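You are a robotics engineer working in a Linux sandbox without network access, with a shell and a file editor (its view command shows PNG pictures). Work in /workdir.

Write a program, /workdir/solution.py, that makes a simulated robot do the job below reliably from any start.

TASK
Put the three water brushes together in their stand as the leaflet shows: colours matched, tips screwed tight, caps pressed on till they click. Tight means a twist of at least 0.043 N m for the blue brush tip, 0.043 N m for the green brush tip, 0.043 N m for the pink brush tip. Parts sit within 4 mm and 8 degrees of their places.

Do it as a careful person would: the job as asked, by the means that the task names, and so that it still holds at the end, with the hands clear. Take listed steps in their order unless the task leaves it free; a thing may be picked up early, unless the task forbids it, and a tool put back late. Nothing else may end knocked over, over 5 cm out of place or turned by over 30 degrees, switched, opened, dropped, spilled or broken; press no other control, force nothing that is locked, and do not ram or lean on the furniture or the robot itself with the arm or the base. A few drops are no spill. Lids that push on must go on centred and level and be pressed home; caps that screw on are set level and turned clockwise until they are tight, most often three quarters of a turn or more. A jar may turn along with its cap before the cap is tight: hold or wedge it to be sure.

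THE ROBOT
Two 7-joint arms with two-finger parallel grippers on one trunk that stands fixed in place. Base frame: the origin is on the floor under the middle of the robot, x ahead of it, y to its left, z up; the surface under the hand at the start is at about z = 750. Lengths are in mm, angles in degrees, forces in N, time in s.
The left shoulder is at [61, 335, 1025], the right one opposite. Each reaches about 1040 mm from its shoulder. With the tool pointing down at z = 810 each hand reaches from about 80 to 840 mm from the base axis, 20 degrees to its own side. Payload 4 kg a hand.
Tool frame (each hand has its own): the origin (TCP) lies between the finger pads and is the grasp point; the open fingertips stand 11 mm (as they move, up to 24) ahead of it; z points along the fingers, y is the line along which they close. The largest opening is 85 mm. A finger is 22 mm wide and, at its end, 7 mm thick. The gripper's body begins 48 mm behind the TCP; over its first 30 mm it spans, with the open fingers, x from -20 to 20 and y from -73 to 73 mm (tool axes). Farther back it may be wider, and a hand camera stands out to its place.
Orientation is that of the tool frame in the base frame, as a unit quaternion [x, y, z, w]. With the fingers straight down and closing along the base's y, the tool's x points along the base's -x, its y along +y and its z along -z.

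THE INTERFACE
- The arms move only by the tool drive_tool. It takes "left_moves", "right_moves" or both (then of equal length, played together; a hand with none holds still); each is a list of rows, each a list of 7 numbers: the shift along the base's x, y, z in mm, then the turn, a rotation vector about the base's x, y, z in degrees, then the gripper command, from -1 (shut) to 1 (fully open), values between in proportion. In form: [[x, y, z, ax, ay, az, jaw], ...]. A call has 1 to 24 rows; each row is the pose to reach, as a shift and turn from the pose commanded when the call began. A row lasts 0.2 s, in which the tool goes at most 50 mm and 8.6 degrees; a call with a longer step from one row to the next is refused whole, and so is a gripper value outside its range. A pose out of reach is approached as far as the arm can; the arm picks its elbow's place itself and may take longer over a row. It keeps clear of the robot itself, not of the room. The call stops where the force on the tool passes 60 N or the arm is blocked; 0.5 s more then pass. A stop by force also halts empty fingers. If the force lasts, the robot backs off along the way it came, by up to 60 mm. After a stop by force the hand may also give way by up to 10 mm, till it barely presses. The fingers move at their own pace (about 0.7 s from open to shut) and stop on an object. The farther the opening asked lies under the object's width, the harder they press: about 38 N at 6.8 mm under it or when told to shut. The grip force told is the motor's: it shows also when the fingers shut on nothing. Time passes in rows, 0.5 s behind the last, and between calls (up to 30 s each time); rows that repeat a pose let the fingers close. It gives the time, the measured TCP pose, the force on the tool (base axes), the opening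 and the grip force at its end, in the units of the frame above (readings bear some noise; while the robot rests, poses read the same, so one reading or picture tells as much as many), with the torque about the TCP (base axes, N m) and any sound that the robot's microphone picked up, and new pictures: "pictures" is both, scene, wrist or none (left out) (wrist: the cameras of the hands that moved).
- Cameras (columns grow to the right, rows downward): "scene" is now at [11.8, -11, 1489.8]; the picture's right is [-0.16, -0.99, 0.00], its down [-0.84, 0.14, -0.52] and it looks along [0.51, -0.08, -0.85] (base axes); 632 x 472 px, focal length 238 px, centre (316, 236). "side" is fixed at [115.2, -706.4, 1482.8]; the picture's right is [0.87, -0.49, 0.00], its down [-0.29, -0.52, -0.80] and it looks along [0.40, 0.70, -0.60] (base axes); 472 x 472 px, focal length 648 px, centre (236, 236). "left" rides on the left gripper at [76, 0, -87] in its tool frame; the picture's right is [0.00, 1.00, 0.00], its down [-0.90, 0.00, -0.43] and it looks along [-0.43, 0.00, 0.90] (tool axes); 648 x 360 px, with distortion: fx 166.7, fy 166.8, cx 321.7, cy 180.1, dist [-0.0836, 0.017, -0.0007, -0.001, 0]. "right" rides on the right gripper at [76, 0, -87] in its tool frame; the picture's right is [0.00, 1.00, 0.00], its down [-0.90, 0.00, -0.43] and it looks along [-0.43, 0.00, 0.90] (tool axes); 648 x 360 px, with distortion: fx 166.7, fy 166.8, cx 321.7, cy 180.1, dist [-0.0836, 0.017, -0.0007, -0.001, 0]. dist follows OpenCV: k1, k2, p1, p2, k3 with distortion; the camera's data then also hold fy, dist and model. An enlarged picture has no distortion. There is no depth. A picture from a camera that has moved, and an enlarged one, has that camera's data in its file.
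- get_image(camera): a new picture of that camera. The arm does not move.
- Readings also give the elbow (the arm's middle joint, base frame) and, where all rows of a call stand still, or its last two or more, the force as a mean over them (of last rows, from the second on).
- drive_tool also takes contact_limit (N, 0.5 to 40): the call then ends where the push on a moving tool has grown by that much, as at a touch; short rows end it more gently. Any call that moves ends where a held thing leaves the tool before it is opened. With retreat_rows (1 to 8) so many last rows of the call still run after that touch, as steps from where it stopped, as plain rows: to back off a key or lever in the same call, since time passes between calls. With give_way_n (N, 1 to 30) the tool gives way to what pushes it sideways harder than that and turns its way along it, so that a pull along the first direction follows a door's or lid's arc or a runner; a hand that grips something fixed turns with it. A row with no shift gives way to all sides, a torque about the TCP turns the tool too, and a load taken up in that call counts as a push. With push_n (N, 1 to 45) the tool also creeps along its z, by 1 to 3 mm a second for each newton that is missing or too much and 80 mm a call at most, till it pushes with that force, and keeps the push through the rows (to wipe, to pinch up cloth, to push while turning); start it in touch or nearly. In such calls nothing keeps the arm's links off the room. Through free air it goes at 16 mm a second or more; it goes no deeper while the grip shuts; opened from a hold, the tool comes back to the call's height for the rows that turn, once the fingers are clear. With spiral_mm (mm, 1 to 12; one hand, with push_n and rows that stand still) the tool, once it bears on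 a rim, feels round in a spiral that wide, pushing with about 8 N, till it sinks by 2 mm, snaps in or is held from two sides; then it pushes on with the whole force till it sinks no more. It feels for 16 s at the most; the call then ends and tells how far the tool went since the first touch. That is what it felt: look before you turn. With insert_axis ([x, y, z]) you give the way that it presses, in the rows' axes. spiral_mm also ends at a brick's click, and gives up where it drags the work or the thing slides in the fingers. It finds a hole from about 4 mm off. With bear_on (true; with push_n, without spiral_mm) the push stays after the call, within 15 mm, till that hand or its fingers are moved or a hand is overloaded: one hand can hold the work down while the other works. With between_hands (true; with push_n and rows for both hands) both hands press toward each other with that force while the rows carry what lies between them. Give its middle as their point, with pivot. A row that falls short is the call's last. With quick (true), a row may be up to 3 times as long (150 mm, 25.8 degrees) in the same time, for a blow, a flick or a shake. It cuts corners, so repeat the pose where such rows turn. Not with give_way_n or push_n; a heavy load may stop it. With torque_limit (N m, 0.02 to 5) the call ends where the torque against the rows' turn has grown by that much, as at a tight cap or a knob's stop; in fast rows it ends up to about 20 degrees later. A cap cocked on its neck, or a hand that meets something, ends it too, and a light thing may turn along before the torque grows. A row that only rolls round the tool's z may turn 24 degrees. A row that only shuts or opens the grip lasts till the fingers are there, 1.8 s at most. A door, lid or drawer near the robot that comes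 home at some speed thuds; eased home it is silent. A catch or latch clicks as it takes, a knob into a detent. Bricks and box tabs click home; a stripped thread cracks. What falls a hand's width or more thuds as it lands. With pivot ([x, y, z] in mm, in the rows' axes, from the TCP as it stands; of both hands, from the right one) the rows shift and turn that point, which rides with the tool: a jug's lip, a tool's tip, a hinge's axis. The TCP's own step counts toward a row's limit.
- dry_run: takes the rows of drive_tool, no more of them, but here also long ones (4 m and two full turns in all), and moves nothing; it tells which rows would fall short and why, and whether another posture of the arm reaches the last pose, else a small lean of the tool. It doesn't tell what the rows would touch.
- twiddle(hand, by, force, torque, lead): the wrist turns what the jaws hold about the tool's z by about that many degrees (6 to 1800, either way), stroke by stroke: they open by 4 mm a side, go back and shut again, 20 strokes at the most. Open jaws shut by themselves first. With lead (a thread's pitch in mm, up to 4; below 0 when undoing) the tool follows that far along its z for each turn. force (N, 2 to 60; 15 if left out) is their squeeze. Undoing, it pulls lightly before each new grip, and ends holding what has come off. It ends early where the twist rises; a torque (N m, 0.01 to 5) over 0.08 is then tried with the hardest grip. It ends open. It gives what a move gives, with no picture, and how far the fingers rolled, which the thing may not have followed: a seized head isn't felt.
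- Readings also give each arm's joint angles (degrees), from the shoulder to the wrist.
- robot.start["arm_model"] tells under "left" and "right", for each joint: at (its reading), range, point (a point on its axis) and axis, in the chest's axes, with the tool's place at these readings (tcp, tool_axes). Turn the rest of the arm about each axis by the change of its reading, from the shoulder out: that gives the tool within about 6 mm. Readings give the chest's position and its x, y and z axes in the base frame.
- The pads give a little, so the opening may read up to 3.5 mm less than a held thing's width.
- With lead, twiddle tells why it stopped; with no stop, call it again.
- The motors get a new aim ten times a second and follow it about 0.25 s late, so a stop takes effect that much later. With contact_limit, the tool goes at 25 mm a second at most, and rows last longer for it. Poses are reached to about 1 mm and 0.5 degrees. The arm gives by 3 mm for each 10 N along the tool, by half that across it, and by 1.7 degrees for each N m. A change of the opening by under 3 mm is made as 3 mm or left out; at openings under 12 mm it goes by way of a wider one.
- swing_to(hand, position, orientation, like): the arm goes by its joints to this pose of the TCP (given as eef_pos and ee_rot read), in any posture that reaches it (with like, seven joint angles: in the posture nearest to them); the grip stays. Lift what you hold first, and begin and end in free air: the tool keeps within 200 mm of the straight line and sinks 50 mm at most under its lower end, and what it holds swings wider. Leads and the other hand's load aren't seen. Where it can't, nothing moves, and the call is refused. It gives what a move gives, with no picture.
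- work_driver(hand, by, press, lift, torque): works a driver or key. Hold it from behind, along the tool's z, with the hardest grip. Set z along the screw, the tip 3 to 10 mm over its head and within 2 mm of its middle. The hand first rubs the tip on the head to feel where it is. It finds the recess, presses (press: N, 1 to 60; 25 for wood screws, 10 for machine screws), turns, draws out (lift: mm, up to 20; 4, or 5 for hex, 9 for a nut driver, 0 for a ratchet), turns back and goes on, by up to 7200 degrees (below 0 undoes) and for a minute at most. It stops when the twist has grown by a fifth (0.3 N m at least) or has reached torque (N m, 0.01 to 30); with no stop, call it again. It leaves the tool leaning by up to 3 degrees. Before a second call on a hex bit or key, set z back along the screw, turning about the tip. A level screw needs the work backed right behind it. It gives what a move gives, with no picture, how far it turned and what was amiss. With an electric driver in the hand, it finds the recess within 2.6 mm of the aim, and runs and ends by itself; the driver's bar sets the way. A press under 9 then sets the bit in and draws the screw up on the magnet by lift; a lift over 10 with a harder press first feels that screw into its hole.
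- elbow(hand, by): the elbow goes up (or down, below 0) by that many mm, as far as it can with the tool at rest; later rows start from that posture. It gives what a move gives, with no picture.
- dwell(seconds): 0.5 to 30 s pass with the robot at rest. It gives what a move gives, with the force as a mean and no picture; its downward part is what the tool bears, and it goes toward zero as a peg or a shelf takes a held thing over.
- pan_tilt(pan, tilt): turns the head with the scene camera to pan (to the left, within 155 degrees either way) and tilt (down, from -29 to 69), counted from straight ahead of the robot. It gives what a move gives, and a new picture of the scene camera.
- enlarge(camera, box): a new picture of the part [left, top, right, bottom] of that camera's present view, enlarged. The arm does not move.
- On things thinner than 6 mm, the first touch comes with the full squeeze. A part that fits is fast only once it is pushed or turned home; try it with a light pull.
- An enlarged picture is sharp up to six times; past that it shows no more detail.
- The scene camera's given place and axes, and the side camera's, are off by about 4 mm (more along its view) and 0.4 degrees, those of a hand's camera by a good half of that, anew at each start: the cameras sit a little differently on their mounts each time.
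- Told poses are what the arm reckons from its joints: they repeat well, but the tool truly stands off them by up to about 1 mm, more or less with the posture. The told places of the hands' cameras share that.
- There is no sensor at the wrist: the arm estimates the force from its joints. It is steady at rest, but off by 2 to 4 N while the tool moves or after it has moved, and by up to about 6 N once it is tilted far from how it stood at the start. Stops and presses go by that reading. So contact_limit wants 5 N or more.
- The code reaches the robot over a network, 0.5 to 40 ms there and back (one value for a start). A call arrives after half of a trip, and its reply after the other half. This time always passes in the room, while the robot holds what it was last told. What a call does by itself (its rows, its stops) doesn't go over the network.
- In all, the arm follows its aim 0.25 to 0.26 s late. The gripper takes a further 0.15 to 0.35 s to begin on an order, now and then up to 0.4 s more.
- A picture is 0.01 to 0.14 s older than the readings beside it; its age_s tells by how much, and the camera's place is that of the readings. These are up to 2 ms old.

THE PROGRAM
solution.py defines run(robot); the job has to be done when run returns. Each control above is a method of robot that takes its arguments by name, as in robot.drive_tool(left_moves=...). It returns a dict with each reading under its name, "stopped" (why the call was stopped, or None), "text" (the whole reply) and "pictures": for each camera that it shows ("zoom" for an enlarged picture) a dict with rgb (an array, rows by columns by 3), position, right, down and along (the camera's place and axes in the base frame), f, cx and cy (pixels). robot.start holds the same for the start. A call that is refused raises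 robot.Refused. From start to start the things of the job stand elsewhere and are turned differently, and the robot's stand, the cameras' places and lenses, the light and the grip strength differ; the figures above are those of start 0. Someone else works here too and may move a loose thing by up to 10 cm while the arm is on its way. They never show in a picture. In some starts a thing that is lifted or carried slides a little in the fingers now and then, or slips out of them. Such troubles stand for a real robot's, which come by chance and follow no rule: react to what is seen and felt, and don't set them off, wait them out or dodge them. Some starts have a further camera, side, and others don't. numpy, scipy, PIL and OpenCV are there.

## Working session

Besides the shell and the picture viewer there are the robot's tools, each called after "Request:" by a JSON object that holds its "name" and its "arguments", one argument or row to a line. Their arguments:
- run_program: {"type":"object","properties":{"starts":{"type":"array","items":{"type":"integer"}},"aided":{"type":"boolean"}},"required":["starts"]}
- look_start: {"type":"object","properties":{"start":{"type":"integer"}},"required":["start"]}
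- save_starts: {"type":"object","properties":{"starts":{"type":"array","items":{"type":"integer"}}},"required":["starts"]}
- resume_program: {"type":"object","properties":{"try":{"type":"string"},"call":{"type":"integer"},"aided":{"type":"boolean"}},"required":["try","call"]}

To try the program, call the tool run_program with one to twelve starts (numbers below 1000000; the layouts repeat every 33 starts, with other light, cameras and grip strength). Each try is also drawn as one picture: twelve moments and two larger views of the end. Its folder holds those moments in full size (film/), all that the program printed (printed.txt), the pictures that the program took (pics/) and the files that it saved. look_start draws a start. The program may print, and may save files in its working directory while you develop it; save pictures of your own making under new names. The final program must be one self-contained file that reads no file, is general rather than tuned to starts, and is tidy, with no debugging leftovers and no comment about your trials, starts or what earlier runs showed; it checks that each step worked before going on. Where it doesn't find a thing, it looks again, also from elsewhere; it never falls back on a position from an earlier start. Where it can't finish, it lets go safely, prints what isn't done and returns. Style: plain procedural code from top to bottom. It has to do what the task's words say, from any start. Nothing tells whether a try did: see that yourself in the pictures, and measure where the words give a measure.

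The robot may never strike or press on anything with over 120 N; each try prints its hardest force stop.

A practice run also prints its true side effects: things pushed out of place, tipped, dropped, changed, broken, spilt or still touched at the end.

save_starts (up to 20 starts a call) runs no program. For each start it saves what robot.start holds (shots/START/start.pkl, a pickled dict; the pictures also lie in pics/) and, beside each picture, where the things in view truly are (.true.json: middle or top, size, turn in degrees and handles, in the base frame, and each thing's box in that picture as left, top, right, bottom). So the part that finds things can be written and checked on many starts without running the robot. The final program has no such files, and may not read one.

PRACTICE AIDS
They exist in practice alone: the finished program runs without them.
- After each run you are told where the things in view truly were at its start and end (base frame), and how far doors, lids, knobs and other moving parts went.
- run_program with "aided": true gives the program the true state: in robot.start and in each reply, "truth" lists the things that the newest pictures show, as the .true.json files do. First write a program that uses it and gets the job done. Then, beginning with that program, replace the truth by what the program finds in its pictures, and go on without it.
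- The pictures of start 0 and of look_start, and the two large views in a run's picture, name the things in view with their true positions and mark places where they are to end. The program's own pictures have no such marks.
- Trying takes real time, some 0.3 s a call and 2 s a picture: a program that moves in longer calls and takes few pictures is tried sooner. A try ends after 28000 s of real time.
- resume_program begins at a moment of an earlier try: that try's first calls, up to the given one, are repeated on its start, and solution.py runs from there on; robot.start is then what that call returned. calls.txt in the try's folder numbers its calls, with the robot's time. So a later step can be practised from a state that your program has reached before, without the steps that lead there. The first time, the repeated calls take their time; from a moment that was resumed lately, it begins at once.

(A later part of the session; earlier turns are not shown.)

```bash
cd /workdir && cat dev/src/80_work.py
```

```text
# ---------------------------------------------------------------- taking and letting go

SQUEEZE = 4.0


def holds(job, hand, kind):
    return -SQUEEZE + 1.0 < job["now"][hand + "_width"] - WIDTHS[kind] < 3.0


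def note_grip(job, hand, part):
    p, R = tool_pose(job, hand)
    part["grip_p"], part["grip_R"] = (part["p"] - p) @ R, R.T @ part["R"]


def second_look(job, part, plan, picture):
    """Takes the planned hand to over a loose part and measures the part from there; returns the job as seen there."""
    hand, kind = plan["hand"], part["kind"]
    park(job, OTHER[hand])
    set_jaw(job, hand, plan["opening"])
    travel(job, hand, plan["q"])
    pictures = [look(job, hand, [part["p"], upper_end(part)], 22)]
    if not check_stand(job, pictures):
        raise Setback("the stand has been moved")
    first = part["match"]
    second = best_guess(job | {"parts": all_but(job, [part])}, [part.copy()], pictures, 4.0, 3)["match"]
    local = fit_around(job, part, trusted([picture], 1.0) + pictures)
    if second < 0.8 * LEAST_MATCH[kind] or part["match"] < 0.85 * min(first, second):
        raise Setback("the %s has moved" % name_of(part))
    return local


def take(job, part, plan, picture):
    """Picks a part up as planned."""
    hand, kind = plan["hand"], part["kind"]
    grip = revised_grip(second_look(job, part, plan, picture), part, plan)
    if grip["opening"] != plan["opening"]:
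        set_jaw(job, hand, grip["opening"])
    job["fumbled"].append((grip["p"], grip["R"]))
    go(job, hand, grip["near"] + 30 * UP, grip["R"])
    go(job, hand, grip["near"], step=5, contact_limit=10)
    down = unit(grip["p"] - grip["near"])
    drive(job, hand, grip["p"] + (grip["bite"] < 3) * down, step=1.5, contact_limit=6)
    if (grip["p"] - tool_pose(job, hand)[0]) @ down > max(grip["bite"] - 2, 1.5):
        raise Setback("the fingers met something over the %s" % name_of(part))
    set_jaw(job, hand, WIDTHS[kind] - SQUEEZE)
    if not holds(job, hand, kind):
        raise Setback("the fingers missed the %s" % name_of(part))
    note_grip(job, hand, part)
    axis = part["grip_R"][:, 2]
    part["grip_R"] = frame(axis * [1, 0, 1], np.cross(EY, axis))
    part["grip_p"] = part["grip_p"] * [1, 0, 1]
    part["state"], job["held"][hand] = "held", part
    go(job, hand, job["aim"][hand][0] + 8 * UP, step=4)
    go(job, hand, job["aim"][hand][0] + HOVER * UP)
    job["fumbled"].pop()
    return hand


def carry(job, hand, goal):
    """Takes what a hand holds to over a goal."""
    part = job["held"][hand]
    q, cost = placings(job, hand, part, part, goal, -1.0)
    if not len(q):
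        raise Setback("the %s can't be set down as it is held" % name_of(part))
    travel(job, hand, q[np.argmin(cost + 0.4 * effort(joints(job, hand), q))])
    if not holds(job, hand, part["kind"]):
        raise Setback("the %s slipped out of the fingers" % name_of(part))


def let_go(job, hand, rise, state="loose", brush=None):
    part = job["held"].pop(hand)
    part["state"], part["brush"] = state, brush
    set_jaw(job, hand, WIDTHS[part["kind"]] + LETTING_GO)
    go(job, hand, job["aim"][hand][0] + rise * UP, step=15)


def lay_aside(job, hand):
    """Lays what a hand holds on a free place of the board."""
    goal = goal_aside(job, job["held"][hand])
    carry(job, hand, goal)
    drive(job, hand, job["aim"][hand][0] - (goal["rise"] + 3) * UP, step=3, contact_limit=6)
    let_go(job, hand, goal["rise"])


def shove(job, part, plan, picture):
    """Rolls or pushes a part to a roomier place as planned, and looks for it there."""
    hand, planned = plan["hand"], middle(part)
    job["shoved"].append((planned, plan["shift"], plan["R"]))
    second_look(job, part, plan, picture)
    set_jaw(job, hand, 0.0)
    p = plan["p"] + (middle(part) - planned) * [1, 1, 0]
    go(job, hand, p + 20 * plan["out"], plan["R"], step=8, contact_limit=10)
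    drive(job, hand, p - 3 * plan["rolls"] * plan["out"], step=2, contact_limit=6)
    if (tool_pose(job, hand)[0] - p) @ plan["out"] > 4 + 2 * plan["rolls"]:
        raise Setback("the fingers met something at the %s" % name_of(part))
    if plan["rolls"]:
        drive(job, hand, job["aim"][hand][0] + plan["stroke"], step=2.5, push_n=7, insert_axis=(-plan["out"]).tolist())
        job["aim"][hand] = tool_pose(job, hand)
        drive(job, hand, job["aim"][hand][0] + 12 * plan["out"], step=3)
    else:
        drive(job, hand, p + plan["stroke"], step=4, contact_limit=8)
        go(job, hand, job["aim"][hand][0] - 3 * unit(plan["stroke"]))
    drive(job, hand, job["aim"][hand][0] + HOVER * UP, step=10)
    job["parts"] = all_but(job, [part])
    search_around(job, middle(part) + plan["shift"] / 2, 50 + norm(plan["shift"]) / 2)


def fumbles_at(job, part):
    """How often the fingers have failed to lift a part from where it lies."""
    return sum(norm(p - middle(part)) < 30 + length(part) / 2 for p, _ in job["fumbled"])


def move_aside(job, part, picture, or_neighbour=True):
    """Lifts a part out of a tight place, or else shoves it out, or else moves its nearest neighbour."""
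    grip = plan_pick(job, part, goal_aside(job, part), MAKESHIFT)
    if grip is None or fumbles_at(job, part) > 1:
        line = part["p"] + np.linspace(0, length(part), 8)[:, None] * part["R"][:, 2]
        gaps = [(clearance(line, 0, part_solids(one)), i) for i, one in enumerate(loose(job)) if one is not part]
        gap, nearest = min(gaps, default=(80, None))
        plan = None if gap < 25 and or_neighbour else plan_shove(job, part)
        if plan is not None:
            return shove(job, part, plan, picture)
        if gap < 50 and or_neighbour:
            neighbour = loose(job)[nearest]
            return move_aside(job, neighbour, examine(job, neighbour), False)
    if grip is None:
        raise Setback("the fingers can't get at the %s" % name_of(part))
    lay_aside(job, take(job, part, grip, picture))


# ---------------------------------------------------------------- setting parts on

SEATED_WITHIN = {"barrel": 4.0, "tip": 1.9, "cap": 3.0}
SETTING_FORCE = {"barrel": 8.0, "tip": 5.0, "cap": 6.0}


def brush_leeway(job, brush, pictures):
    """A brush may lean a little in its socket."""
    barrel = placed(job, "barrel", brush)
    return leeway(in_stand(job, brush), pictures, barrel["p"] + 15 * UP, np.eye(3), [1.2, 1.2, 0.6], [0.8, 0.8, 1.5])


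def watch(job, hand, brush):
    """Pictures of a held part and its seat, by the hand's camera and the head's."""
    part = job["held"][hand]
    p, _, entry = seat(job, part["kind"], brush)
    points = [part["p"], upper_end(part), p + entry * UP, p + (entry - 40 * (part["kind"] != "barrel")) * UP]
    return [look(job, name, points, 45 if part["kind"] == "barrel" else 22) for name in (hand, "scene")]


def measure(job, hand, brush, pictures, earlier=(), reach=3.0):
    """Learns from pictures how a part sits in the fingers and where its seat is; tells whether that is in sight."""
    part = job["held"][hand]
    at, axes = tool_pose(job, hand)
    held = leeway([part], pictures, at + 18 * axes[:, 2], axes, [1.2, 0.4, 1.2], [1.5, 3, 1.5])
    if part["kind"] == "barrel":
        target = fixture_leeway(job, job["stand"], [*earlier, *pictures], 1.5, 0.5)
    else:
        target = brush_leeway(job, brush, [*earlier, *pictures])
    found = fit(job, [held, target], reach)["found"]
    if part["match"] < 0.6:
        found = fit(job, [held, target], 6.0, 8, 2.5)["found"]
    note_grip(job, hand, part)
    if part["match"] < 0.3:
        raise Setback("the %s is not seen in the fingers" % name_of(part))
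    base = target["things"][0]
    in_sight = points_in_sight(base, found) > 15
    if in_sight and base["match"] < 0.25:
        raise Setback("the %s is not where it was" % name_of(base))
    return in_sight


def pose_over(job, hand, brush, height):
    """The tool pose that has the held part upright, and square if it's a barrel, so high over its seat."""
    part = job["held"][hand]
    p, R, _ = seat(job, part["kind"], brush)
    swing = upright(part["R"][:, 2])
    if part["kind"] == "barrel":
        swing = turn(UP, (bearing(R[:, 0]) - bearing(swing @ part["R"][:, 0]) + 45) % 90 - 45) @ swing
    axes = swing @ tool_pose(job, hand)[1]
    return p + height * UP - axes @ part["grip_p"], axes


def step_aside(job, hand):
    """Moves the hand sideways and back where there is room, so that its camera sees past the fingers."""
    arm, (p, R) = job["arm"][hand], job["aim"][hand]
    side, back = unit(R[:, 1] * [1, 1, 0]), -unit(R[:, 2] * [1, 1, 0])
    places = np.array([p + way * far * side + 0.6 * far * back + 5 * UP for far in (55, 35) for way in (1, -1)])
    q, reached = follow(arm, np.tile(joints(job, hand), (4, 1)), places, np.tile(R, (4, 1, 1)))
    for place, posture in zip(places[reached], q[reached]):
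        if free_room(job, hand, between(joints(job, hand), posture, 6)[1:], tool_balls(job, hand)).min() > 4:
            return go(job, hand, place)


def set_on(job, hand, brush):
    """Sets what a hand holds on its brush, or into its socket, and lets go of it."""
    part = job["held"][hand]
    kind = part["kind"]
    for _ in range(3):
        goal = goal_on(job, kind, brush)
        carry(job, hand, goal)
        step_aside(job, hand)
        earlier = watch(job, hand, brush)
        if check_stand(job, earlier[:1]):
            break
    else:
        raise Setback("the stand does not stay in its place")
    measure(job, hand, brush, earlier, reach=5.0)
    go(job, hand, *pose_over(job, hand, brush, goal["rise"]))
    for attempt, nudge in enumerate([0 * EX, 0 * EX, 1.8 * EX, -1.8 * EX, 1.8 * EY, -1.8 * EY]):
        go(job, hand, *pose_over(job, hand, brush, goal["entry"] + 7), step=8)
        if not measure(job, hand, brush, watch(job, hand, brush), earlier):
            raise Setback("the place of the %s is out of sight" % name_of(part))
        p, R = pose_over(job, hand, brush, goal["entry"] + 4)
        go(job, hand, p + nudge, R, step=2)
        drive(job, hand, p + nudge - (goal["entry"] + 7) * UP, step=1.5 if kind == "tip" else 3,
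              contact_limit=SETTING_FORCE[kind] + attempt)
        measure(job, hand, brush, watch(job, hand, brush), earlier)
        if (part["p"] - seat(job, kind, brush)[0])[2] < SEATED_WITHIN[kind]:
            part["p"], part["R"], _ = seat(job, kind, brush)
            return let_go(job, hand, goal["rise"], "set", brush)
    raise Setback("the %s does not go into its place" % name_of(part))


# ---------------------------------------------------------------- making parts fast

TIGHT, THREAD_PITCH = 0.08, 1.0
FAR_LEAN, HALF_STROKE = 30.0, 35.0


def check_brush(job, hand, brush, least=0.3):
    """Measures a brush in a hand's camera and the head's, and checks that its last part is on it."""
    parts = sorted(in_stand(job, brush), key=lambda part: KINDS.index(part["kind"]))
    pictures = [look(job, name, [parts[0]["p"] + 40 * UP, upper_end(parts[-1])], 25) for name in (hand, "scene")]
    fit(job, [brush_leeway(job, brush, pictures)], 4.0)
    if parts[-1]["match"] < least:
        job["parts"] = all_but(job, parts[-1:])
        raise Setback("the %s is not in its place" % name_of(parts[-1]))


def look_on_brush(job, kind, brush):
    """Looks whether a part whose place isn't known sits on its brush, and if so counts it as set."""
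    hand = bring_camera(job, seat(job, "barrel", brush)[0] + 90 * UP, 190)
    check_stand(job)
    p, R, _ = seat(job, kind, brush)
    job["parts"].append(thing(kind, p, R, None if kind == "cap" else brush, "set", brush))
    with contextlib.suppress(Setback):
        check_brush(job, hand, brush, 0.55)


def ways_down(job, p, rise, opening, lean):
    """Ways (cost, hand, posture) to come straight down to p; a hand that leans must be able to turn round the vertical there."""
    R, ways = frame(np.tile(-UP, (24, 1)), heading(np.arange(24) * 15.0)) @ turn(EY, lean), []
    balls = hand_balls(opening)
    for hand in HANDS:
        arm = job["arm"][hand]
        which, q, cost = approaches(job, hand, np.tile(p, (24, 1)), R, rise * UP, opening)
        for angle in (HALF_STROKE, -HALF_STROKE) if lean and len(q) else ():
            turned, reached = follow(arm, q, p, turn(UP, angle) @ R[which], 8)
            reached &= free_room(job, hand, turned, balls[balls[:, 2] < -60], alone=True) > 4
            cost = np.where(reached, np.maximum(cost, awkwardness(arm, turned)), np.inf)
        cost = cost + 0.5 * effort(joints(job, hand), q)
        ways += [(total, hand, one) for total, one in zip(cost, q) if np.isfinite(total)]
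    return ways


def come_from_above(job, brush, height, opening):
    """Brings a hand's fingertips straight down to so high over a barrel's lower end; returns the hand.

    The hand leans only where the brush stands too far off for an upright one.
    """
    barrel = placed(job, "barrel", brush)
    p = barrel["p"] + (height + FINGER_END) * UP
    rise = clear_height(job) + 20 + FINGER_END - p[2]
    ways = ways_down(job, p, rise, opening, 0.0) or ways_down(job, p, rise, opening, FAR_LEAN)
    if not ways:
        raise Setback("no hand can get over the %s brush" % brush)
    _, hand, q = min(ways, key=lambda way: way[0])
    park(job, OTHER[hand])
    set_jaw(job, hand, opening)
    travel(job, hand, q)
    if not check_stand(job, [look(job, hand, job["stand"]["p"], 100)]):
        raise Setback("the stand has been moved")
    check_brush(job, hand, brush)
    p = barrel["p"] + height * barrel["R"][:, 2] + FINGER_END * UP
    go(job, hand, p + rise * UP)
    drive(job, hand, p, step=4, contact_limit=8)
    if tool_pose(job, hand)[0][2] > p[2] + 3:
        raise Setback("the fingers met something over the %s brush" % brush)
    return hand


def withdraw(job, hand):
    """Takes an empty hand straight up, clear of all that stands in the stand."""
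    p = job["aim"][hand][0]
    drive(job, hand, p + max(clear_height(job) + 15 + FINGER_END - p[2], 10) * UP, step=15)


def screw_by_wrist(job, hand, brush):
    """Screws a tip on with an upright hand till it withstands the twist that makes it tight."""
    for _ in range(8):
        reply = note(job, job["robot"].twiddle(hand=hand, by=1260, force=15, torque=TIGHT, lead=THREAD_PITCH))
        job["aim"][hand], job["jaw"][hand] = tool_pose(job, hand), jaw_for(WIDTHS["tip"] + LETTING_GO)
        job["turned"][brush] += reply["fingers rolled"]
        if "torque" in (reply["stopped"] or "") and abs(reply["fingers rolled"]) < 40:
            break
    else:
        raise Setback("the tip does not get tight")
    if job["turned"][brush] < 270:
        raise Setback("the tip sticks before it is screwed down")
    withdraw(job, hand)


def thread_left(job, hand, brush):
    """How far a tip is seen to stand over its barrel's collar."""
    fit_fixtures(job, [job["stand"]], [look(job, hand, job["stand"]["p"], 110)], 3, 0, 5)
    barrel, tip = placed(job, "barrel", brush).copy(), placed(job, "tip", brush).copy()
    others = job | {"parts": all_but(job, in_stand(job, brush))}
    pictures = [look(job, name, [tip["p"] - 30 * UP, upper_end(tip)], 20) for name in (hand, "scene")]
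    fit(others, [leeway([barrel, tip], pictures, barrel["p"], np.eye(3), [1.2, 1.2, 0.6], [0.8, 0.8, 1.5])], 4.0)
    fit(others, [leeway([one], pictures, tip["p"], barrel["R"], [0.1, 0.1, 2], [0, 0, 0]) for one in (tip, barrel)], 3.0, 4, 1.0)
    return (tip["p"] - barrel["p"]) @ barrel["R"][:, 2] - SEATS["tip"] + THREAD_TRAVEL


def screw_by_arm(job, hand, brush):
    """Screws a tip on with strokes of a leaning hand, down its whole thread and on till the pads slip on it.

    The friction of the moving arm hides the twist, so it is the tip's height that is checked.
    """
    p, R = job["aim"][hand]
    enough = max(job["turned"][brush], 360 * THREAD_TRAVEL / THREAD_PITCH) + 4 * HALF_STROKE
    while job["turned"][brush] <= enough:
        go(job, hand, p, turn(UP, HALF_STROKE) @ R)
        set_jaw(job, hand, WIDTHS["tip"] - SQUEEZE)
        if not holds(job, hand, "tip"):
            raise Setback("the fingers missed the tip")
        go(job, hand, p, turn(UP, -HALF_STROKE) @ R)
        set_jaw(job, hand, WIDTHS["tip"] + LETTING_GO)
        job["turned"][brush] += 2 * HALF_STROKE
    go(job, hand, p, R)
    withdraw(job, hand)
    go(job, hand, job["aim"][hand][0] - 140 * unit(R[:, 2] * [1, 1, 0]))
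    if thread_left(job, hand, brush) > 1.0:
        raise Setback("the tip is not screwed down yet")


def screw_tight(job, brush):
    barrel, tip = placed(job, "barrel", brush), placed(job, "tip", brush)
    hand = come_from_above(job, brush, SEATS["tip"] + 1.6, WIDTHS["tip"] + LETTING_GO)
    if angle_between(tool_pose(job, hand)[1][:, 2], -UP) < FAR_LEAN / 2:
        screw_by_wrist(job, hand, brush)
    else:
        screw_by_arm(job, hand, brush)
    tip["p"] = barrel["p"] + (SEATS["tip"] - THREAD_TRAVEL) * barrel["R"][:, 2]
    check_brush(job, hand, brush)


def has_clicked(job, brush):
    if "snap" in job["heard"]:
        job["clicked"].add(brush)
    return brush in job["clicked"]


def press_home(job, brush):
    cap = placed(job, "cap", brush)
    has_clicked(job, brush)
    hand = come_from_above(job, brush, SEATS["cap"] + length(cap) + 6, 0.0)
    drive(job, hand, job["aim"][hand][0] - 12 * UP, step=1.5, contact_limit=6)
    for force in (18, 28, 38, 45):
        if not has_clicked(job, brush):
            note(job, job["robot"].drive_tool(**{hand + "_moves": [[0, 0, 0, 0, 0, 0, -1]] * 8}, push_n=force,
                                              insert_axis=[0, 0, -1]))
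    job["aim"][hand] = tool_pose(job, hand)
    withdraw(job, hand)
    if not has_clicked(job, brush):
        raise Setback("the cap of the %s brush did not click" % brush)
    check_brush(job, hand, brush)
```

```bash
cd /workdir && cat dev/src/90_main.py dev/src/30_move.py
```

```text
# ---------------------------------------------------------------- the job

TRIES = 8


def get_clear(job, hand):
    """Takes a hand up from where a step has left it; an empty one opens a little first."""
    part = job["held"].get(hand)
    if part is not None and not holds(job, hand, part["kind"]):
        job["parts"] = all_but(job, [job["held"].pop(hand)])
    if hand not in job["held"] and 3 < job["now"][hand + "_width"] < 20:
        set_jaw(job, hand, job["now"][hand + "_width"] + LETTING_GO)
    if job["stand"] is not None and tool_pose(job, hand)[0][2] < clear_height(job) + 60:
        drive(job, hand, job["aim"][hand][0] + 60 * UP, step=10)


def put_down(job, hand):
    """Lowers what a hand holds till it rests on whatever is under it, and lets go."""
    p = job["aim"][hand][0]
    drive(job, hand, np.r_[p[:2], job["table_z"]], step=5, contact_limit=6)
    let_go(job, hand, HOVER)


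def recover(job):
    """After a setback: takes the hands up and clear, and lays down what they still hold."""
    note(job, job["robot"].dwell(seconds=1.0))
    for hand in HANDS:
        for lay_down in (lay_aside, lay_aside, put_down):
            with contextlib.suppress(*job["faults"]):
                get_clear(job, hand)
                if hand in job["held"]:
                    lay_down(job, hand)
                break


def attempt(job, what, step, *arguments):
    """Does a step and tells whether it worked; if not, says why and brings the robot to a safe state."""
    try:
        step(job, *arguments)
    except job["faults"] as setback:
        print("%s: %s." % (what, setback))
        recover(job)
        return False
    return True


def make_reachable(job, part):
    """Moves a tip or cap if the hands could no longer get at it once the barrels stand beside it."""
    picture, later = examine(job, part), finished_job(job, part["kind"])
    goal = goal_on(later, part["kind"], part["colour"] or "green")
    if plan_pick(later, part, goal, enough=150) is None:
        move_aside(job, part, picture)
    else:
        part["reachable"] = True


def clear_the_way(job):
    for _ in range(TRIES):
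        stand = box(job["stand"]["p"], job["stand"]["R"], STAND_HALF)
        close = [part for part in loose(job) if part["kind"] != "barrel" and not part.get("reachable")
                 and distance(middle(part), stand) < 75]
        if close:
            attempt(job, "Clearing the way", make_reachable, close[job["random"].integers(len(close))])


def fetch(job, kind, brush):
    """Gets a part for a brush into a hand, with a grip that is good for setting it on; returns the hand."""
    for _ in range(4):
        if loose_part(job, kind, brush) is None:
            survey(job, kind, brush)
        part = loose_part(job, kind, brush)
        picture = examine(job, part)
        plan = plan_pick(job, part, goal_on(job, kind, brush))
        if plan is not None and fumbles_at(job, part) != 3:
            return take(job, part, plan, picture)
        move_aside(job, part, picture)
    raise Setback("no good grip was found")


def do_step(job, kind, brush, again):
    """Sets a part on its brush and makes it fast."""
    job["heard"] = ""
    if again and placed(job, kind, brush) is None and (kind, None if kind == "cap" else brush) in missing(job):
        look_on_brush(job, kind, brush)
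    if placed(job, kind, brush) is None:
        hand = fetch(job, kind, brush)
        set_on(job, hand, brush)
        if kind == "barrel":
            check_brush(job, hand, brush)
    if kind == "tip":
        screw_tight(job, brush)
    if kind == "cap":
        press_home(job, brush)
    placed(job, kind, brush)["state"] = "done"


def is_done(job, kind, brush):
    part = placed(job, kind, brush)
    return part is not None and part["state"] == "done"


def next_step(job, tries):
    """The first step of the leaflet that is still open and can be tried, or None."""
    def urgency(brush):
        part = loose_part(job, kind, brush)
        return tries[kind, brush] // 2, 999 if part is None else norm(middle(part) - job["stand"]["p"])

    for i, kind in enumerate(KINDS):
        due = [brush for brush in ("green", "blue", "pink") if not is_done(job, kind, brush)
               and all(is_done(job, earlier, brush) for earlier in KINDS[:i]) and tries[kind, brush] < TRIES]
        if due:
            return kind, min(due, key=urgency)
    return None


def run(robot):
    job, tries = begin(robot), collections.Counter()
    if any(attempt(job, "Looking the work over", first_survey) for _ in range(3)):
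        clear_the_way(job)
        while (step := next_step(job, tries)) is not None:
            attempt(job, "The %s of the %s brush" % step, do_step, *step, tries[step] > 0)
            tries[step] += 1
    for hand in HANDS:
        attempt(job, "Taking the %s hand away" % hand, park, hand)
    left = ["%s of the %s brush" % (kind, brush) for kind in KINDS for brush in COLOURS if not is_done(job, kind, brush)]
    print("Not done: %s." % ", ".join(left) if left else "All three brushes are together.")


# ---------------------------------------------------------------- moving

def note(job, reply):
    """Keeps the newest readings."""
    job["now"].update({name: value for name, value in reply.items() if name != "pictures"})
    if reply.get("heard"):
        job["heard"] += " %s" % reply["heard"]
    for hand, part in job["held"].items():
        p, R = tool_pose(job, hand)
        part["p"], part["R"] = p + R @ part["grip_p"], R @ part["grip_R"]
    return reply


def joints(job, hand):
    return np.array(job["now"][hand + "_joint angles"], float)


def tool_pose(job, hand):
    now = job["now"]
    return np.array(now[hand + "_eef_pos"], float), Rotation.from_quat(now[hand + "_ee_rot"]).as_matrix()


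def jaw_for(opening):
    return float(np.clip(2 * opening / FULL_OPENING - 1, -1, 1))


def set_jaw(job, hand, opening):
    """Drives the fingers to an opening and returns the opening that they reach."""
    job["jaw"][hand] = jaw_for(opening)
    note(job, job["robot"].drive_tool(**{hand + "_moves": [[0, 0, 0, 0, 0, 0, job["jaw"][hand]]]}))
    return job["now"][hand + "_width"]


def drive(job, hand, p, R=None, step=25.0, rest=0, **options):
    """Moves the tool in a straight line, by step mm a row; returns the last reply."""
    p0, R0 = job["aim"][hand]
    R = R0 if R is None else R
    shift, swing = p - p0, rotvec(R @ R0.T)
    count = int(max(norm(shift) / step, norm(swing) / 6)) + 1
    calls = -(-count // (24 - rest))
    count = -(-count // calls)
    shares = np.minimum(np.arange(1, count + rest + 1), count)[:, None] / (count * calls)
    rows = np.c_[shares * shift, shares * swing, np.full(len(shares), job["jaw"][hand])].tolist()
    for call in range(calls):
        reply = note(job, job["robot"].drive_tool(**{hand + "_moves": rows}, **options))
        if reply["stopped"]:
            break
    at, axes = tool_pose(job, hand)
    if reply["stopped"] or norm(at - p) > 6 or norm(rotvec(axes @ R.T)) > 3:
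        share = (at - p0) @ shift / max(shift @ shift, 1e-6)
        on_line = p0 + share * shift, from_rotvec(np.clip(share, 0, 1) * swing) @ R0
        close = norm(at - on_line[0]) < 2.5 and norm(rotvec(axes @ on_line[1].T)) < 1.5
        job["aim"][hand] = on_line if close else (at, axes)
    else:
        job["aim"][hand] = p, R
    return reply


def go(job, hand, p, R=None, **options):
    """A straight move that has to get there."""
    reply = drive(job, hand, p, R, **options)
    if reply["stopped"] or norm(tool_pose(job, hand)[0] - p) > 3:
        raise Setback("the %s hand did not get where it should: %s" % (hand, reply["stopped"] or "out of reach"))


def between(q0, q1, count):
    return q0[..., None, :] + np.linspace(0, 1, count)[:, None] * (q1 - q0)[..., None, :]


def find_way(job, hand, goal, margin=18.0):
    """Postures that lead to the goal through free air, keeping the tool near its straight line."""
    arm, start, balls = job["arm"][hand], joints(job, hand), tool_balls(job, hand)
    ends = chain(arm, [start, goal])[0][:, 7]
    end_gaps = np.minimum(free_room(job, hand, [start, goal], balls) - 1.5, margin)
    straight_weight = 1.0 if job["held"].get(hand) is not None else 0.25
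    random = job["random"]
    for tries, spread, stops in ((1, 0, 1), (120, 14, 2), (250, 28, 2), (400, 45, 3)):
        ways = np.repeat(between(start, goal, stops + 2)[None], tries, 0)
        ways[:, 1:-1] += spread * (random.normal(size=(tries, 1, 7)) + 0.5 * random.normal(size=(tries, stops, 7)))
        if spread:
            pulled = ways[:tries * 2 // 3, 1:-1]
            wanted = between(ends[0], ends[1], stops + 2)[1:-1] + random.uniform(0, 5 * spread, (len(pulled), 1, 1)) * UP
            pulled[:] = bring_tcp(arm, pulled.reshape(-1, 7), wanted.reshape(-1, 3)).reshape(pulled.shape)
        ways = ways[(joint_room(arm, ways[:, 1:-1]) > 2).all(1)]
        path = between(ways[:, :-1], ways[:, 1:], 6).reshape(len(ways), -1, 7)
        tcp = chain(arm, path.reshape(-1, 7))[0][:, 7].reshape(len(ways), -1, 3)
        detour = norm(np.diff(tcp, axis=1)).sum(1) - norm(ends[1] - ends[0])
        cost = joint_travel(ways[:, :-1], ways[:, 1:]).sum(1) + straight_weight * detour
        cost += awkwardness(arm, ways[:, 1:-1].reshape(-1, 7)).reshape(len(ways), stops).sum(1)
        if not spread and straight_weight * detour.max(initial=0) > 90:
            continue
        for way in ways[np.argsort(cost)[:150]]:
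            path = np.concatenate([between(a, b, int(joint_travel(a, b) / 1.5) + 2) for a, b in zip(way, way[1:])])
            needed = np.minimum(margin, np.minimum(end_gaps[0] + 0.8 * joint_travel(path, start),
                                                   end_gaps[1] + 0.8 * joint_travel(path, goal)))
            if all((free_room(job, hand, path[::n], balls) >= needed[::n]).all() for n in (7, 1)):
                return way if spread else way[[0, -1]]
    raise Setback("no free way for the %s arm" % hand)


def bring_tcp(arm, q, p):
    """Moves postures till the TCP is at p, however the tool points."""
    for _ in range(6):
        places, axes, _ = chain(arm, q)
        J = np.cross(axes, places[:, 7:] - places[:, :7])
        step = J @ np.linalg.solve(J.transpose(0, 2, 1) @ J + 400 * np.eye(3), (p - places[:, 7])[..., None])
        q = q + np.degrees(np.clip(step[..., 0], -0.3, 0.3))
    return q


def swing(job, hand, q):
    """Goes by the joints to a posture; tells whether the arm agreed to."""
    places, _, R = chain(job["arm"][hand], q)
    try:
        reply = note(job, job["robot"].swing_to(hand=hand, position=places[0, 7].tolist(), like=q.tolist(),
                                                orientation=Rotation.from_matrix(R[0]).as_quat().tolist()))
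    except job["robot"].Refused:
        return False
    job["aim"][hand] = tool_pose(job, hand) if reply["stopped"] else (places[0, 7], R[0])
    if reply["stopped"]:
        raise Setback("the %s arm was stopped on its way: %s" % (hand, reply["stopped"]))
    return True


def is_short_leg(arm, path):
    """Whether the tool bulges and sinks so little along a path that the arm takes it in one swing."""
    tcp = chain(arm, path)[0][:, 7]
    return (norm(tcp - between(tcp[0], tcp[-1], len(tcp))).max() < 80 and tcp[[0, -1], 2].min() - tcp[:, 2].min() < 25
            and np.abs(path[-1] - path[0]).max() < 150)


def swing_through(job, hand, way):
    """Follows a way of postures leg by leg, with stops at easy postures; tells whether the arm kept to it."""
    arm = job["arm"][hand]
    for q0, q1 in zip(way, way[1:]):
        path = between(q0, q1, 21)
        while len(path) > 1:
            stops = [1] + [i for i in range(2, len(path)) if is_short_leg(arm, path[:i + 1])]
            cost = np.r_[awkwardness(arm, path[:-1]), 0] - 6 * np.arange(len(path))
            stop = next((i for i in sorted(stops, key=lambda i: cost[i])[:9:2] if swing(job, hand, path[i])), None)
            if stop is None or np.abs(joints(job, hand) - path[stop]).max() > 20:
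                return False
            path = path[stop:]
    return True


def travel(job, hand, goal):
    """Takes the arm to a posture through free air."""
    for margin in (18.0, 26.0, 36.0):
        if joint_travel(joints(job, hand), goal) < 0.7 or swing_through(job, hand, find_way(job, hand, goal, margin)):
            return
        note(job, job["robot"].dwell(seconds=0.5))
    raise Setback("the %s arm did not take the way that was planned" % hand)


def best_posture(job, hand, p, R, extra_cost=0.0, margin=18.0):
    """The easiest free posture for any of the tool poses."""
    arm, p, R = job["arm"][hand], np.reshape(p, (-1, 3)), np.reshape(R, (-1, 3, 3))
    extra_cost, best, least = np.broadcast_to(extra_cost, len(p)), None, np.inf
    for poses in np.array_split(np.argsort(extra_cost), -(-len(p) // 40)):
        if extra_cost[poses[0]] > least - 50:
            break
        which, q = postures(arm, p[poses], R[poses])
        cost = extra_cost[poses][which] + awkwardness(arm, q) + 0.4 * effort(joints(job, hand), q)
        for batch in np.array_split(np.argsort(cost), len(q) // 60 + 1):
            batch = batch[cost[batch] < least]
            free = batch[free_room(job, hand, q[batch], tool_balls(job, hand)) > margin] if len(batch) else []
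            if len(free):
                best, least = q[free[0]], cost[free[0]]
    if best is None:
        raise Setback("the %s arm can't reach a pose that is needed" % hand)
    return best


def park(job, hand):
    """Takes the hand to its own side, out of the other's way and out of the head's view."""
    if hand not in job["parked"]:
        p = np.tile([230.0, 560.0 * SIDE[hand], job["table_z"] + 330], (8, 1))
        job["parked"][hand] = best_posture(job, hand, p, frame(np.tile(-UP, (8, 1)), heading(np.arange(8) * 45.0)))
    if joint_travel(joints(job, hand), job["parked"][hand]) > 8:
        travel(job, hand, job["parked"][hand])
```

```bash
cd /workdir && cat dev/src/60_survey.py; cat dev/log.py; cat dev/t32.py; cat dev/g.sh
```

```text
# ---------------------------------------------------------------- looking about

VIEWPOINTS = ((200, 0), (90, 220), (90, -220), (290, 200), (290, -200), (60, 0), (300, 0), (200, 380), (200, -380))


def begin(robot):
    job = {"robot": robot, "now": {}, "heard": "", "held": {}, "parked": {}, "cameras": {},
           "table_z": TABLE_HEIGHT, "board": None, "stand": None, "parts": [], "mistaken": [], "fumbled": [],
           "shoved": [], "turned": collections.Counter(), "clicked": set(), "random": np.random.default_rng(0),
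           "faults": (Setback, ValueError, robot.Refused)}
    note(job, robot.start)
    job["arm"] = {hand: learn_arm(robot.start, hand) for hand in HANDS}
    job["aim"] = {hand: tool_pose(job, hand) for hand in HANDS}
    job["jaw"] = {hand: 1.0 for hand in HANDS}
    for name in HANDS + ("scene",):
        learn_camera(job, name, robot.start["pictures"][name])
    return job


def trusted(pictures, doubt=0.01):
    """The pictures, with another doubt (mm) about their camera's place."""
    return [picture | {"doubt": doubt} for picture in pictures]


def calibrate(job, hand):
    """Learns how far a hand's camera stands off its told place, from where it sees the open pads."""
    p, R = tool_pose(job, hand)
    pictures = trusted([look(job, hand, p + side * (FULL_OPENING / 2 + 3) * R[:, 1], 24) for side in (1, -1)])
    pads = thing("pads", p, R)
    fit(job, [leeway([pads], pictures, p, R, [3, 3, 3], [0.2, 0.2, 0.2])], 6)
    if pads["match"] > 0.55:
        job["cameras"][hand]["error"] += (p - pads["p"]) @ camera_now(job, hand)[1]
    return pads["match"] > 0.55


def turn_head(job, point):
    camera = job["cameras"]["scene"]
    ray = point - camera["p"]
    reply = note(job, job["robot"].pan_tilt(pan=float(bearing(ray)), tilt=float(min(angle_between(ray, UP) - 90, 68))))
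    camera["p"], camera["R"] = camera_pose(reply["pictures"]["scene"])
    return as_picture(job, "scene", reply["pictures"]["scene"])


def on_board(job, x, y):
    return job["board"]["p"] + job["board"]["R"] @ [x, y, 0]


def work_area(job):
    return np.array([on_board(job, x, y) for x in (-TABLE_RIM, 450) for y in (-420, 420)])


def around(job, point, half):
    return point + corners([-half, -half, 0], [half, half, 0]) @ job["board"]["R"].T


def nearer_first(job, point):
    """The hands, in the order of their fitness for work at a point."""
    out = {hand: joint_travel(joints(job, hand), job["parked"][hand]) > 8 for hand in HANDS}
    return sorted(HANDS, key=lambda hand: norm(point - job["arm"][hand]["points"][1]) - 80 * out[hand])


def bring_camera(job, point, far, part=None):
    """Takes a hand's camera to where it looks down on a point from about far mm; returns that hand."""
    lean, way, spin, pitch, more = combinations((0, 15, 30), range(0, 360, 60), range(0, 360, 45), (0, 18), (0, 45, 100))
    rays = np.sin(np.radians(lean))[:, None] * heading(way) - np.cos(np.radians(lean))[:, None] * UP
    R = frame(rays, heading(spin)) @ turn(EY, pitch)
    p = point - (far + more)[:, None] * rays - R @ HAND_CAMERA
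    sight = clearance(point - np.arange(40, 160, 20)[:, None] * rays[:, None], 0, standing_solids(job, part))
    cost = 1.2 * lean + 0.6 * more + 4 * np.maximum(20 - sight, 0) + job["random"].uniform(0, 15, len(p))
    keep = (lean > 0) | (way == 0)
    for hand in nearer_first(job, point):
        try:
            park(job, OTHER[hand])
            travel(job, hand, best_posture(job, hand, p[keep], R[keep], cost[keep]))
            return hand
        except Setback:
            continue
    raise Setback("no hand's camera can be brought over a place")


def find_board(job):
    for pan in (0, 45, -45, 90, -90):
        job["board"] = spot_board(job, turn_head(job, 480 * heading(pan) + job["table_z"] * UP))
        if job["board"] is not None:
            turn_head(job, work_area(job).mean(0))
            pictures = look_over(job, "scene", work_area(job), 4.5)
            if fit_fixtures(job, [job["board"]], trusted(pictures), 10, 0, 12) > 0.25:
                return pictures
    raise Setback("the board was not found")


def find_stand(job, pictures):
    """Finds the stand anew, wherever it is now; what is in it has gone along."""
    pose, stand = spot_stand(job, pictures), job["stand"]
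    if pose is None:
        return False
    if stand is None:
        stand = job["stand"] = thing("stand", *pose)
    R = pose[1] @ stand["R"].T
    for one in in_stand(job) + [stand]:
        one["p"], one["R"] = pose[0] + R @ (one["p"] - stand["p"]), R @ one["R"]
    return fit_fixtures(job, [stand], trusted(pictures), 5, 0, 4) > 0.3


def stand_stays(job, pictures):
    """Whether the stand's dots and barrels, as far as they are in sight, show their colours where they should."""
    stand, alike = job["stand"], []
    for picture in pictures:
        marks = [(stand["p"] + stand["R"] @ (SOCKETS[name] + DOT_OFFSET), name) for name in COLOURS]
        marks += [(middle(part) + 12 * UP + 16 * unit(picture["p"] - middle(part) - 12 * UP), part["colour"])
                  for part in in_stand(job) if part["kind"] == "barrel"]
        points = np.array([point for point, _ in marks])
        pixels, depth = project(picture, points)
        shown = in_picture(picture, pixels, 6) & (depth > 30) & ~hidden(picture, points, known_things(job))
        colours = colours_at(picture["rgb"], pixels[None])[0]
        alike += [likeness(colours[i], marks[i][1]) > 0.25 for i in np.flatnonzero(shown)]
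    return 2 * sum(alike) + 1 > len(alike)


def check_stand(job, pictures=()):
    """Finds the stand anew if it isn't seen in its place; tells whether it is, so that the work can go straight on."""
    if stand_stays(job, [*pictures, look(job, "scene", job["stand"]["p"], 125)]):
        return True
    if not find_stand(job, [look(job, "scene", job["stand"]["p"], 220)]):
        for hand in HANDS:
            park(job, hand)
        if not find_stand(job, look_over(job, "scene", work_area(job), 4.5)):
            hand = bring_camera(job, on_board(job, 200, 0), 300)
            if not find_stand(job, look_over(job, hand, around(job, on_board(job, 160, 0), 220), 2.6)):
                raise Setback("the stand was not found")
    return False


def missing(job):
    """Kind and colour of each part whose place isn't known."""
    wanted = [(kind, colour) for kind in ("barrel", "tip") for colour in COLOURS] + 3 * [("cap", None)]
    for part in job["parts"]:
        wanted.remove((part["kind"], part["colour"]))
    return wanted


def add_parts(job, pictures, area):
    for kind, colour in dict.fromkeys(missing(job)):
        for part in spot_parts(job, pictures, kind, colour, 8 if kind == "cap" else 2, area):
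            doubts = sum(name == name_of(part) and norm(point - middle(part)) < 25 for name, point in job["mistaken"])
            if (kind, colour) in missing(job) and not overlaps(job, part) and part["match"] > LEAST_MATCH[kind] + 0.1 * doubts:
                job["parts"].append(part)


def first_survey(job):
    """Finds the board and the stand, learns where the head's camera truly is, and spots the parts."""
    job["board"], job["stand"], job["parts"] = None, None, []
    for hand in HANDS:
        done = calibrate(job, hand)
        park(job, hand)
        if not done:
            calibrate(job, hand)
    far = find_board(job)
    find_stand(job, far)
    hand = bring_camera(job, on_board(job, 200, 0), 300)
    near = look_over(job, hand, np.array([on_board(job, x, y) for x in (-20, LEAFLET_FOOT) for y in (-260, 260)]), 2.6)
    fit_fixtures(job, [job["board"]], trusted(near), 10, 4, 14)
    if not find_stand(job, near):
        raise Setback("the stand was not found")
    fit_fixtures(job, [job["board"], job["stand"]], trusted(near), 2, 1, 2)
    job["table_z"] = job["board"]["p"][2] - BOARD_THICKNESS
    doubted = trusted(far, 8.0)
    fixtures = [fixture_leeway(job, one, doubted, 0, 0) for one in (job["board"], job["stand"])]
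    shift = fit(job, fixtures, 14)["shifts"][viewpoint(far[0])]
    job["cameras"]["scene"]["error"] += shift @ job["cameras"]["scene"]["R"]
    add_parts(job, [picture | {"p": picture["p"] + shift} for picture in far], work_area(job))
    add_parts(job, near, work_area(job))


def loose_part(job, kind, brush):
    """Of the known loose parts that a brush can use, the one nearest to the stand; or None."""
    parts = [part for part in loose(job) if part["kind"] == kind and part["colour"] in (None, brush)]
    return min(parts, key=lambda part: norm(middle(part) - job["stand"]["p"]), default=None)


def search_around(job, point, half):
    """Looks down on a place with a hand's camera, for the parts whose places aren't known."""
    hand = bring_camera(job, point, 120 + 0.75 * half)
    add_parts(job, look_over(job, hand, around(job, point, half), 2.6), around(job, point, half))


def survey(job, kind, brush):
    """Looks for all loose parts anew, from one viewpoint after another, till it has one that a brush can use."""
    for hand in HANDS:
        park(job, hand)
    job["parts"] = all_but(job, loose(job))
    check_stand(job)
    add_parts(job, look_over(job, "scene", work_area(job), 4.5), work_area(job))
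    places = [(on_board(job, x, y), 190) for x, y in VIEWPOINTS]
    places.insert(3, (job["stand"]["p"] + 6 * UP, 110))
    for point, half in places:
        if loose_part(job, kind, brush) is None:
            with contextlib.suppress(Setback):
                search_around(job, point, half)
    if loose_part(job, kind, brush) is None:
        job["mistaken"] = []
        raise Setback("it was not found")


def fit_around(job, part, pictures):
    """Fits a loose part and its neighbours, finding anew those that have moved; returns the job as it is seen there."""
    near, board = [one for one in loose(job) if norm(middle(one) - middle(part)) < 110], job["board"].copy()
    groups = [lying_leeway(one, pictures, 3.0) for one in near] + [fixture_leeway(job, board, pictures, 0.7, 0.3)]
    found = fit(job | {"board": board}, groups, 3.0)["found"]
    moved = [one for one in near if one is not part and one["match"] < 0.15 and points_in_sight(one, found) > 40]
    if moved:
        job["parts"] = all_but(job, moved)
        add_parts(job, pictures[-1:], around(job, middle(part), 70))
    return job | {"board": board}


def examine(job, part):
    """Takes a close look at a loose part, to learn just how it lies; returns the picture."""
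    kind, colour = part["kind"], part["colour"]
    hand = bring_camera(job, middle(part), 150, part)
    pictures = [look(job, hand, [part["p"], upper_end(part)], 40)]
    check_stand(job, pictures)
    centre, axis = part["p"] + BODY_MIDDLES[kind] * part["R"][:, 2], unit(part["R"][:, 2] * [1, 1, 0] + 1e-6)
    job["parts"] = all_but(job, [part])
    guesses = [guess for slide in ((0, 6, -6) if kind == "cap" else (0,))
               for guess in lying(job, kind, colour, pictures[0]["p"], centre + slide * axis, axis)]
    guesses += spot_parts(job, pictures, kind, colour, 1, around(job, centre, BODY_MIDDLES[kind] + 10))
    best = best_guess(job, [part.copy()] + guesses, pictures, 4.0, 6)
    if best["match"] < LEAST_MATCH[kind]:
        job["mistaken"].append((name_of(part), middle(part)))
        raise Setback("the %s is not where it was seen" % name_of(part))
    part.update(best)
    job["parts"].append(part)
    add_parts(job, pictures, around(job, centre, 60))
    fit_around(job, part, pictures)
    return pictures[0]


# ======== dev logging (not part of the final program)
import sys, time, pickle, traceback, builtins
np.set_printoptions(precision=1, suppress=True, linewidth=200)
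LOG=open('log.txt','w',buffering=1); G={'calls':0,'truth':{}}
def L(*a): LOG.write('%6.1f c%-4d '%(G['job']['now']['time_s'] if 'job' in G else 0,G['calls'])+' '.join(str(x) for x in a)+'\n')
def print(*a): builtins.print(*a); L('PRINT',*a)
def err(part):
    c=[t for t in G.get('newest',[]) if part['kind'] in t['name'] and (part['colour'] or '') in t['name']]
    if not c: return ''
    m=part['p']-18*UP if part['kind']=='stand' else middle(part)
    t=min(c,key=lambda t:norm(m-t['centre']))
    return 'err%s tilt %.0f/%s'%(m-t['centre'],angle_between(part['R'][:,2],UP),t['tilt'])
class Spy:
    def __init__(s,r): s.r=r; s.start=r.start; s.Refused=r.Refused
    def __getattr__(s,n):
        f=getattr(s.r,n)
        def g(**k):
            G['calls']+=1
            try: r=f(**k)
            except s.r.Refused as e: G['calls']-=1; L('REFUSED',n,str(e)[:200],joints(G['job'],k['hand']) if 'hand' in k else '',np.array(k.get('like',0))); raise
            if r.get('truth'): G['newest']=r['truth']
            if n=='twiddle': L('twiddle',r.get('fingers rolled'),r.get('strokes'),r['stopped'],r[k['hand']+'_eef_pos'],r[k['hand']+'_width'])
            elif r.get('stopped') or r.get('heard') or 'push_n' in k:
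                h=k.get('hand') or ('left' if 'left_moves' in k else 'right'); L('  ',n,k.get('push_n',''),(r.get('stopped') or '').replace('the force on the tool changed by as much as was asked; the commanded pose now lies on the row\'s line, as far along as the tool got','touch'),r.get('heard') or '',r[h+'_eef_pos'],r[h+'_force'],r[h+'_width'])
            return r
        return g
def wrap(name,after):
    f=globals()[name]
    def g(*a,**k):
        try: r=f(*a,**k)
        except Setback as e:
            if not getattr(e,'seen',0):
                e.seen=1; L(name,'SETBACK',e); dump('fail',a[0]|{'failed':[x for x in a if isinstance(x,dict) and 'kind' in x]},pictures=G['pics'])
            raise
        after(r,*a,**k); return r
    globals()[name]=g
def _begin(r,*a): G['job']=r
wrap('begin',_begin)
def dump(tag,job,**k):
    slim=lambda v: [p|{'rgb':np.clip(p['rgb'],0,255).astype('u1')} for p in v]
    pickle.dump(({a:b for a,b in job.items() if a not in ('robot','faults')},{a:slim(b) for a,b in k.items()},G.get('newest')),open('%04d_%s.pkl'%(G['calls'],tag),'wb'))
wrap('first_survey',lambda r,job: (L('survey missing',missing(job),'board z %.1f'%job['board']['p'][2],err(job['stand'])),dump('survey',job)))
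wrap('survey',lambda r,job,k,b: L('re-survey missing',missing(job)))
wrap('examine',lambda r,job,p: (L('examine',name_of(p),'%.2f'%p['match'],err(p)),dump('examine',job,pictures=[r])))
wrap('plan_pick',lambda pl,job,p,*a,**k: L('plan',name_of(p),'NONE' if pl is None else '%s t%d r%d f%d s%d b%.1f o%d %d'%(pl['hand'],pl['tilt'],pl['roll'],pl['flip'],pl['spot'],pl['bite'],pl['opening']-WIDTHS[p['kind']],pl['total'])))
wrap('fit_around',lambda r,job,p,pics: len(pics)>1 and L(' second look',name_of(p),'%.2f'%p['match'],err(p),G['shifts'][viewpoint(pics[0])]))
wrap('take',lambda h,job,p,*a: L('taken',name_of(p),'w',job['now'][h+'_width'],'f',job['now'][h+'_grip_force'],p['grip_p'],p['grip_R'][:,2]*10))
_fit=fit
def fit(job,groups,*a,**k):
    r=_fit(job,groups,*a,**k); G['found']=r['found']; G['shifts']=r['shifts']; G['groups']=groups; return r
G['pics']=[]
wrap('as_picture',lambda r,*a: G.update(pics=G['pics'][-5:]+[r]))
wrap('revised_grip',lambda pl,job,p,plan: L(' revised t%d r%d f%d s%d b%.1f o%d'%(pl['tilt'],pl['roll'],pl['flip'],pl['spot'],pl['bite'],pl['opening']-WIDTHS[p['kind']])))
def _watch(_,job,h,b,r,earlier=(),**k):
    p=job['held'][h]; t=G['groups'][-1]['things'][0]
    L(' watch m %.2f %.2f'%(p['match'],t['match']),'off',p['p']-seat(job,p['kind'],b)[0],'grip',p['grip_p'],p['grip_R'][:,2]*10,err(p),'| tgt',err(t),'scene',G['shifts'][viewpoint(r[1])],[sum(len(s['weights']) for s in G['found'] if s['picture'] is q and s['thing'] is o) for q in r for o in (p,t)])
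    dump('watch',job,pictures=r,earlier=earlier)
wrap('measure',_watch)
def _ss(r,job,pics):
    if not r: L(' stand stays',r,err(job['stand'])); dump('stand',job,pictures=pics)
wrap('stand_stays',_ss)
wrap('find_stand',lambda r,job,pics: L(' find stand',r,job['stand'] and ('%.2f'%job['stand']['match'],err(job['stand']))))
wrap('set_on',lambda r,job,h,b: L('set on',b))
wrap('lay_aside',lambda r,job,h: L('laid aside'))
wrap('check_brush',lambda r,job,h,b,*a: L(' check',b,['%.2f'%p['match'] for p in in_stand(job,b)],err(in_stand(job,b)[-1])))
wrap('do_step',lambda r,job,k,b,a: L('DONE',k,b))
wrap('plan_shove',lambda pl,job,p: L('plan shove',name_of(p),middle(p),pl and (pl['hand'],'roll' if pl['rolls'] else 'push',pl['shift'],10*pl['R'][:,2],10*pl['out'],int(pl['cost']))))
wrap('search_around',lambda r,job,p,h: L('searched',p,h,'missing',missing(job)))
wrap('look_on_brush',lambda r,job,k,b: L('look on brush',k,b,placed(job,k,b) is not None))
wrap('thread_left',lambda r,job,h,b: L('thread left',b,r))
_recover=recover
def recover(job):
    e=sys.exc_info()[1]
    if not isinstance(e,Setback): L('EXC',traceback.format_exc()); builtins.print('EXC',traceback.format_exc()[-600:])
    _recover(job)
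_run=run
def run(robot):
    t0=time.process_time()
    try: _run(Spy(robot))
    except Exception: L(traceback.format_exc()); raise
    builtins.print('robot time %.0f, cpu %.0f, calls %d'%(G['job']['now']['time_s'],time.process_time()-t0,G['calls']))
exec(open('/workdir/dev/v.py').read().split("if __name__")[0])
for fn,k,c in [('031_start46/0252_examine','tip','blue'),('031_start46/0279_examine','tip','blue'),('026_start11/0296_examine','tip','green'),('026_start11/0278_examine','tip','green'),('026_start11/0037_examine','tip','blue')]:
    job,pics,truth=load('runs/'+fn+'.pkl'); part=loose_part(job,k,c); b=job['board']['R']
    print(fn,(middle(part)-job['board']['p'])@b,part['R'][:,2]@b)
    for n in range(4):
        t=time.time(); pl=plan_shove(job,part)
        if pl is None: print('  none'); break
        print('  ',pl['hand'],pl['rolls'],pl['shift']@b,pl['R'][:,2]@b,pl['out']@b,int(pl['cost']),round(time.time()-t,1))
        job['shoved'].append((middle(part),pl['shift'],pl['R']))
#!/bin/bash
# g.sh run start pattern before after
grep -E -B${4:-4} -A${5:-0} "${3:-PRINT}" /workdir/runs/$1_start$2/log.txt | grep -v SETBACK | cut -c1-${W:-200}
```

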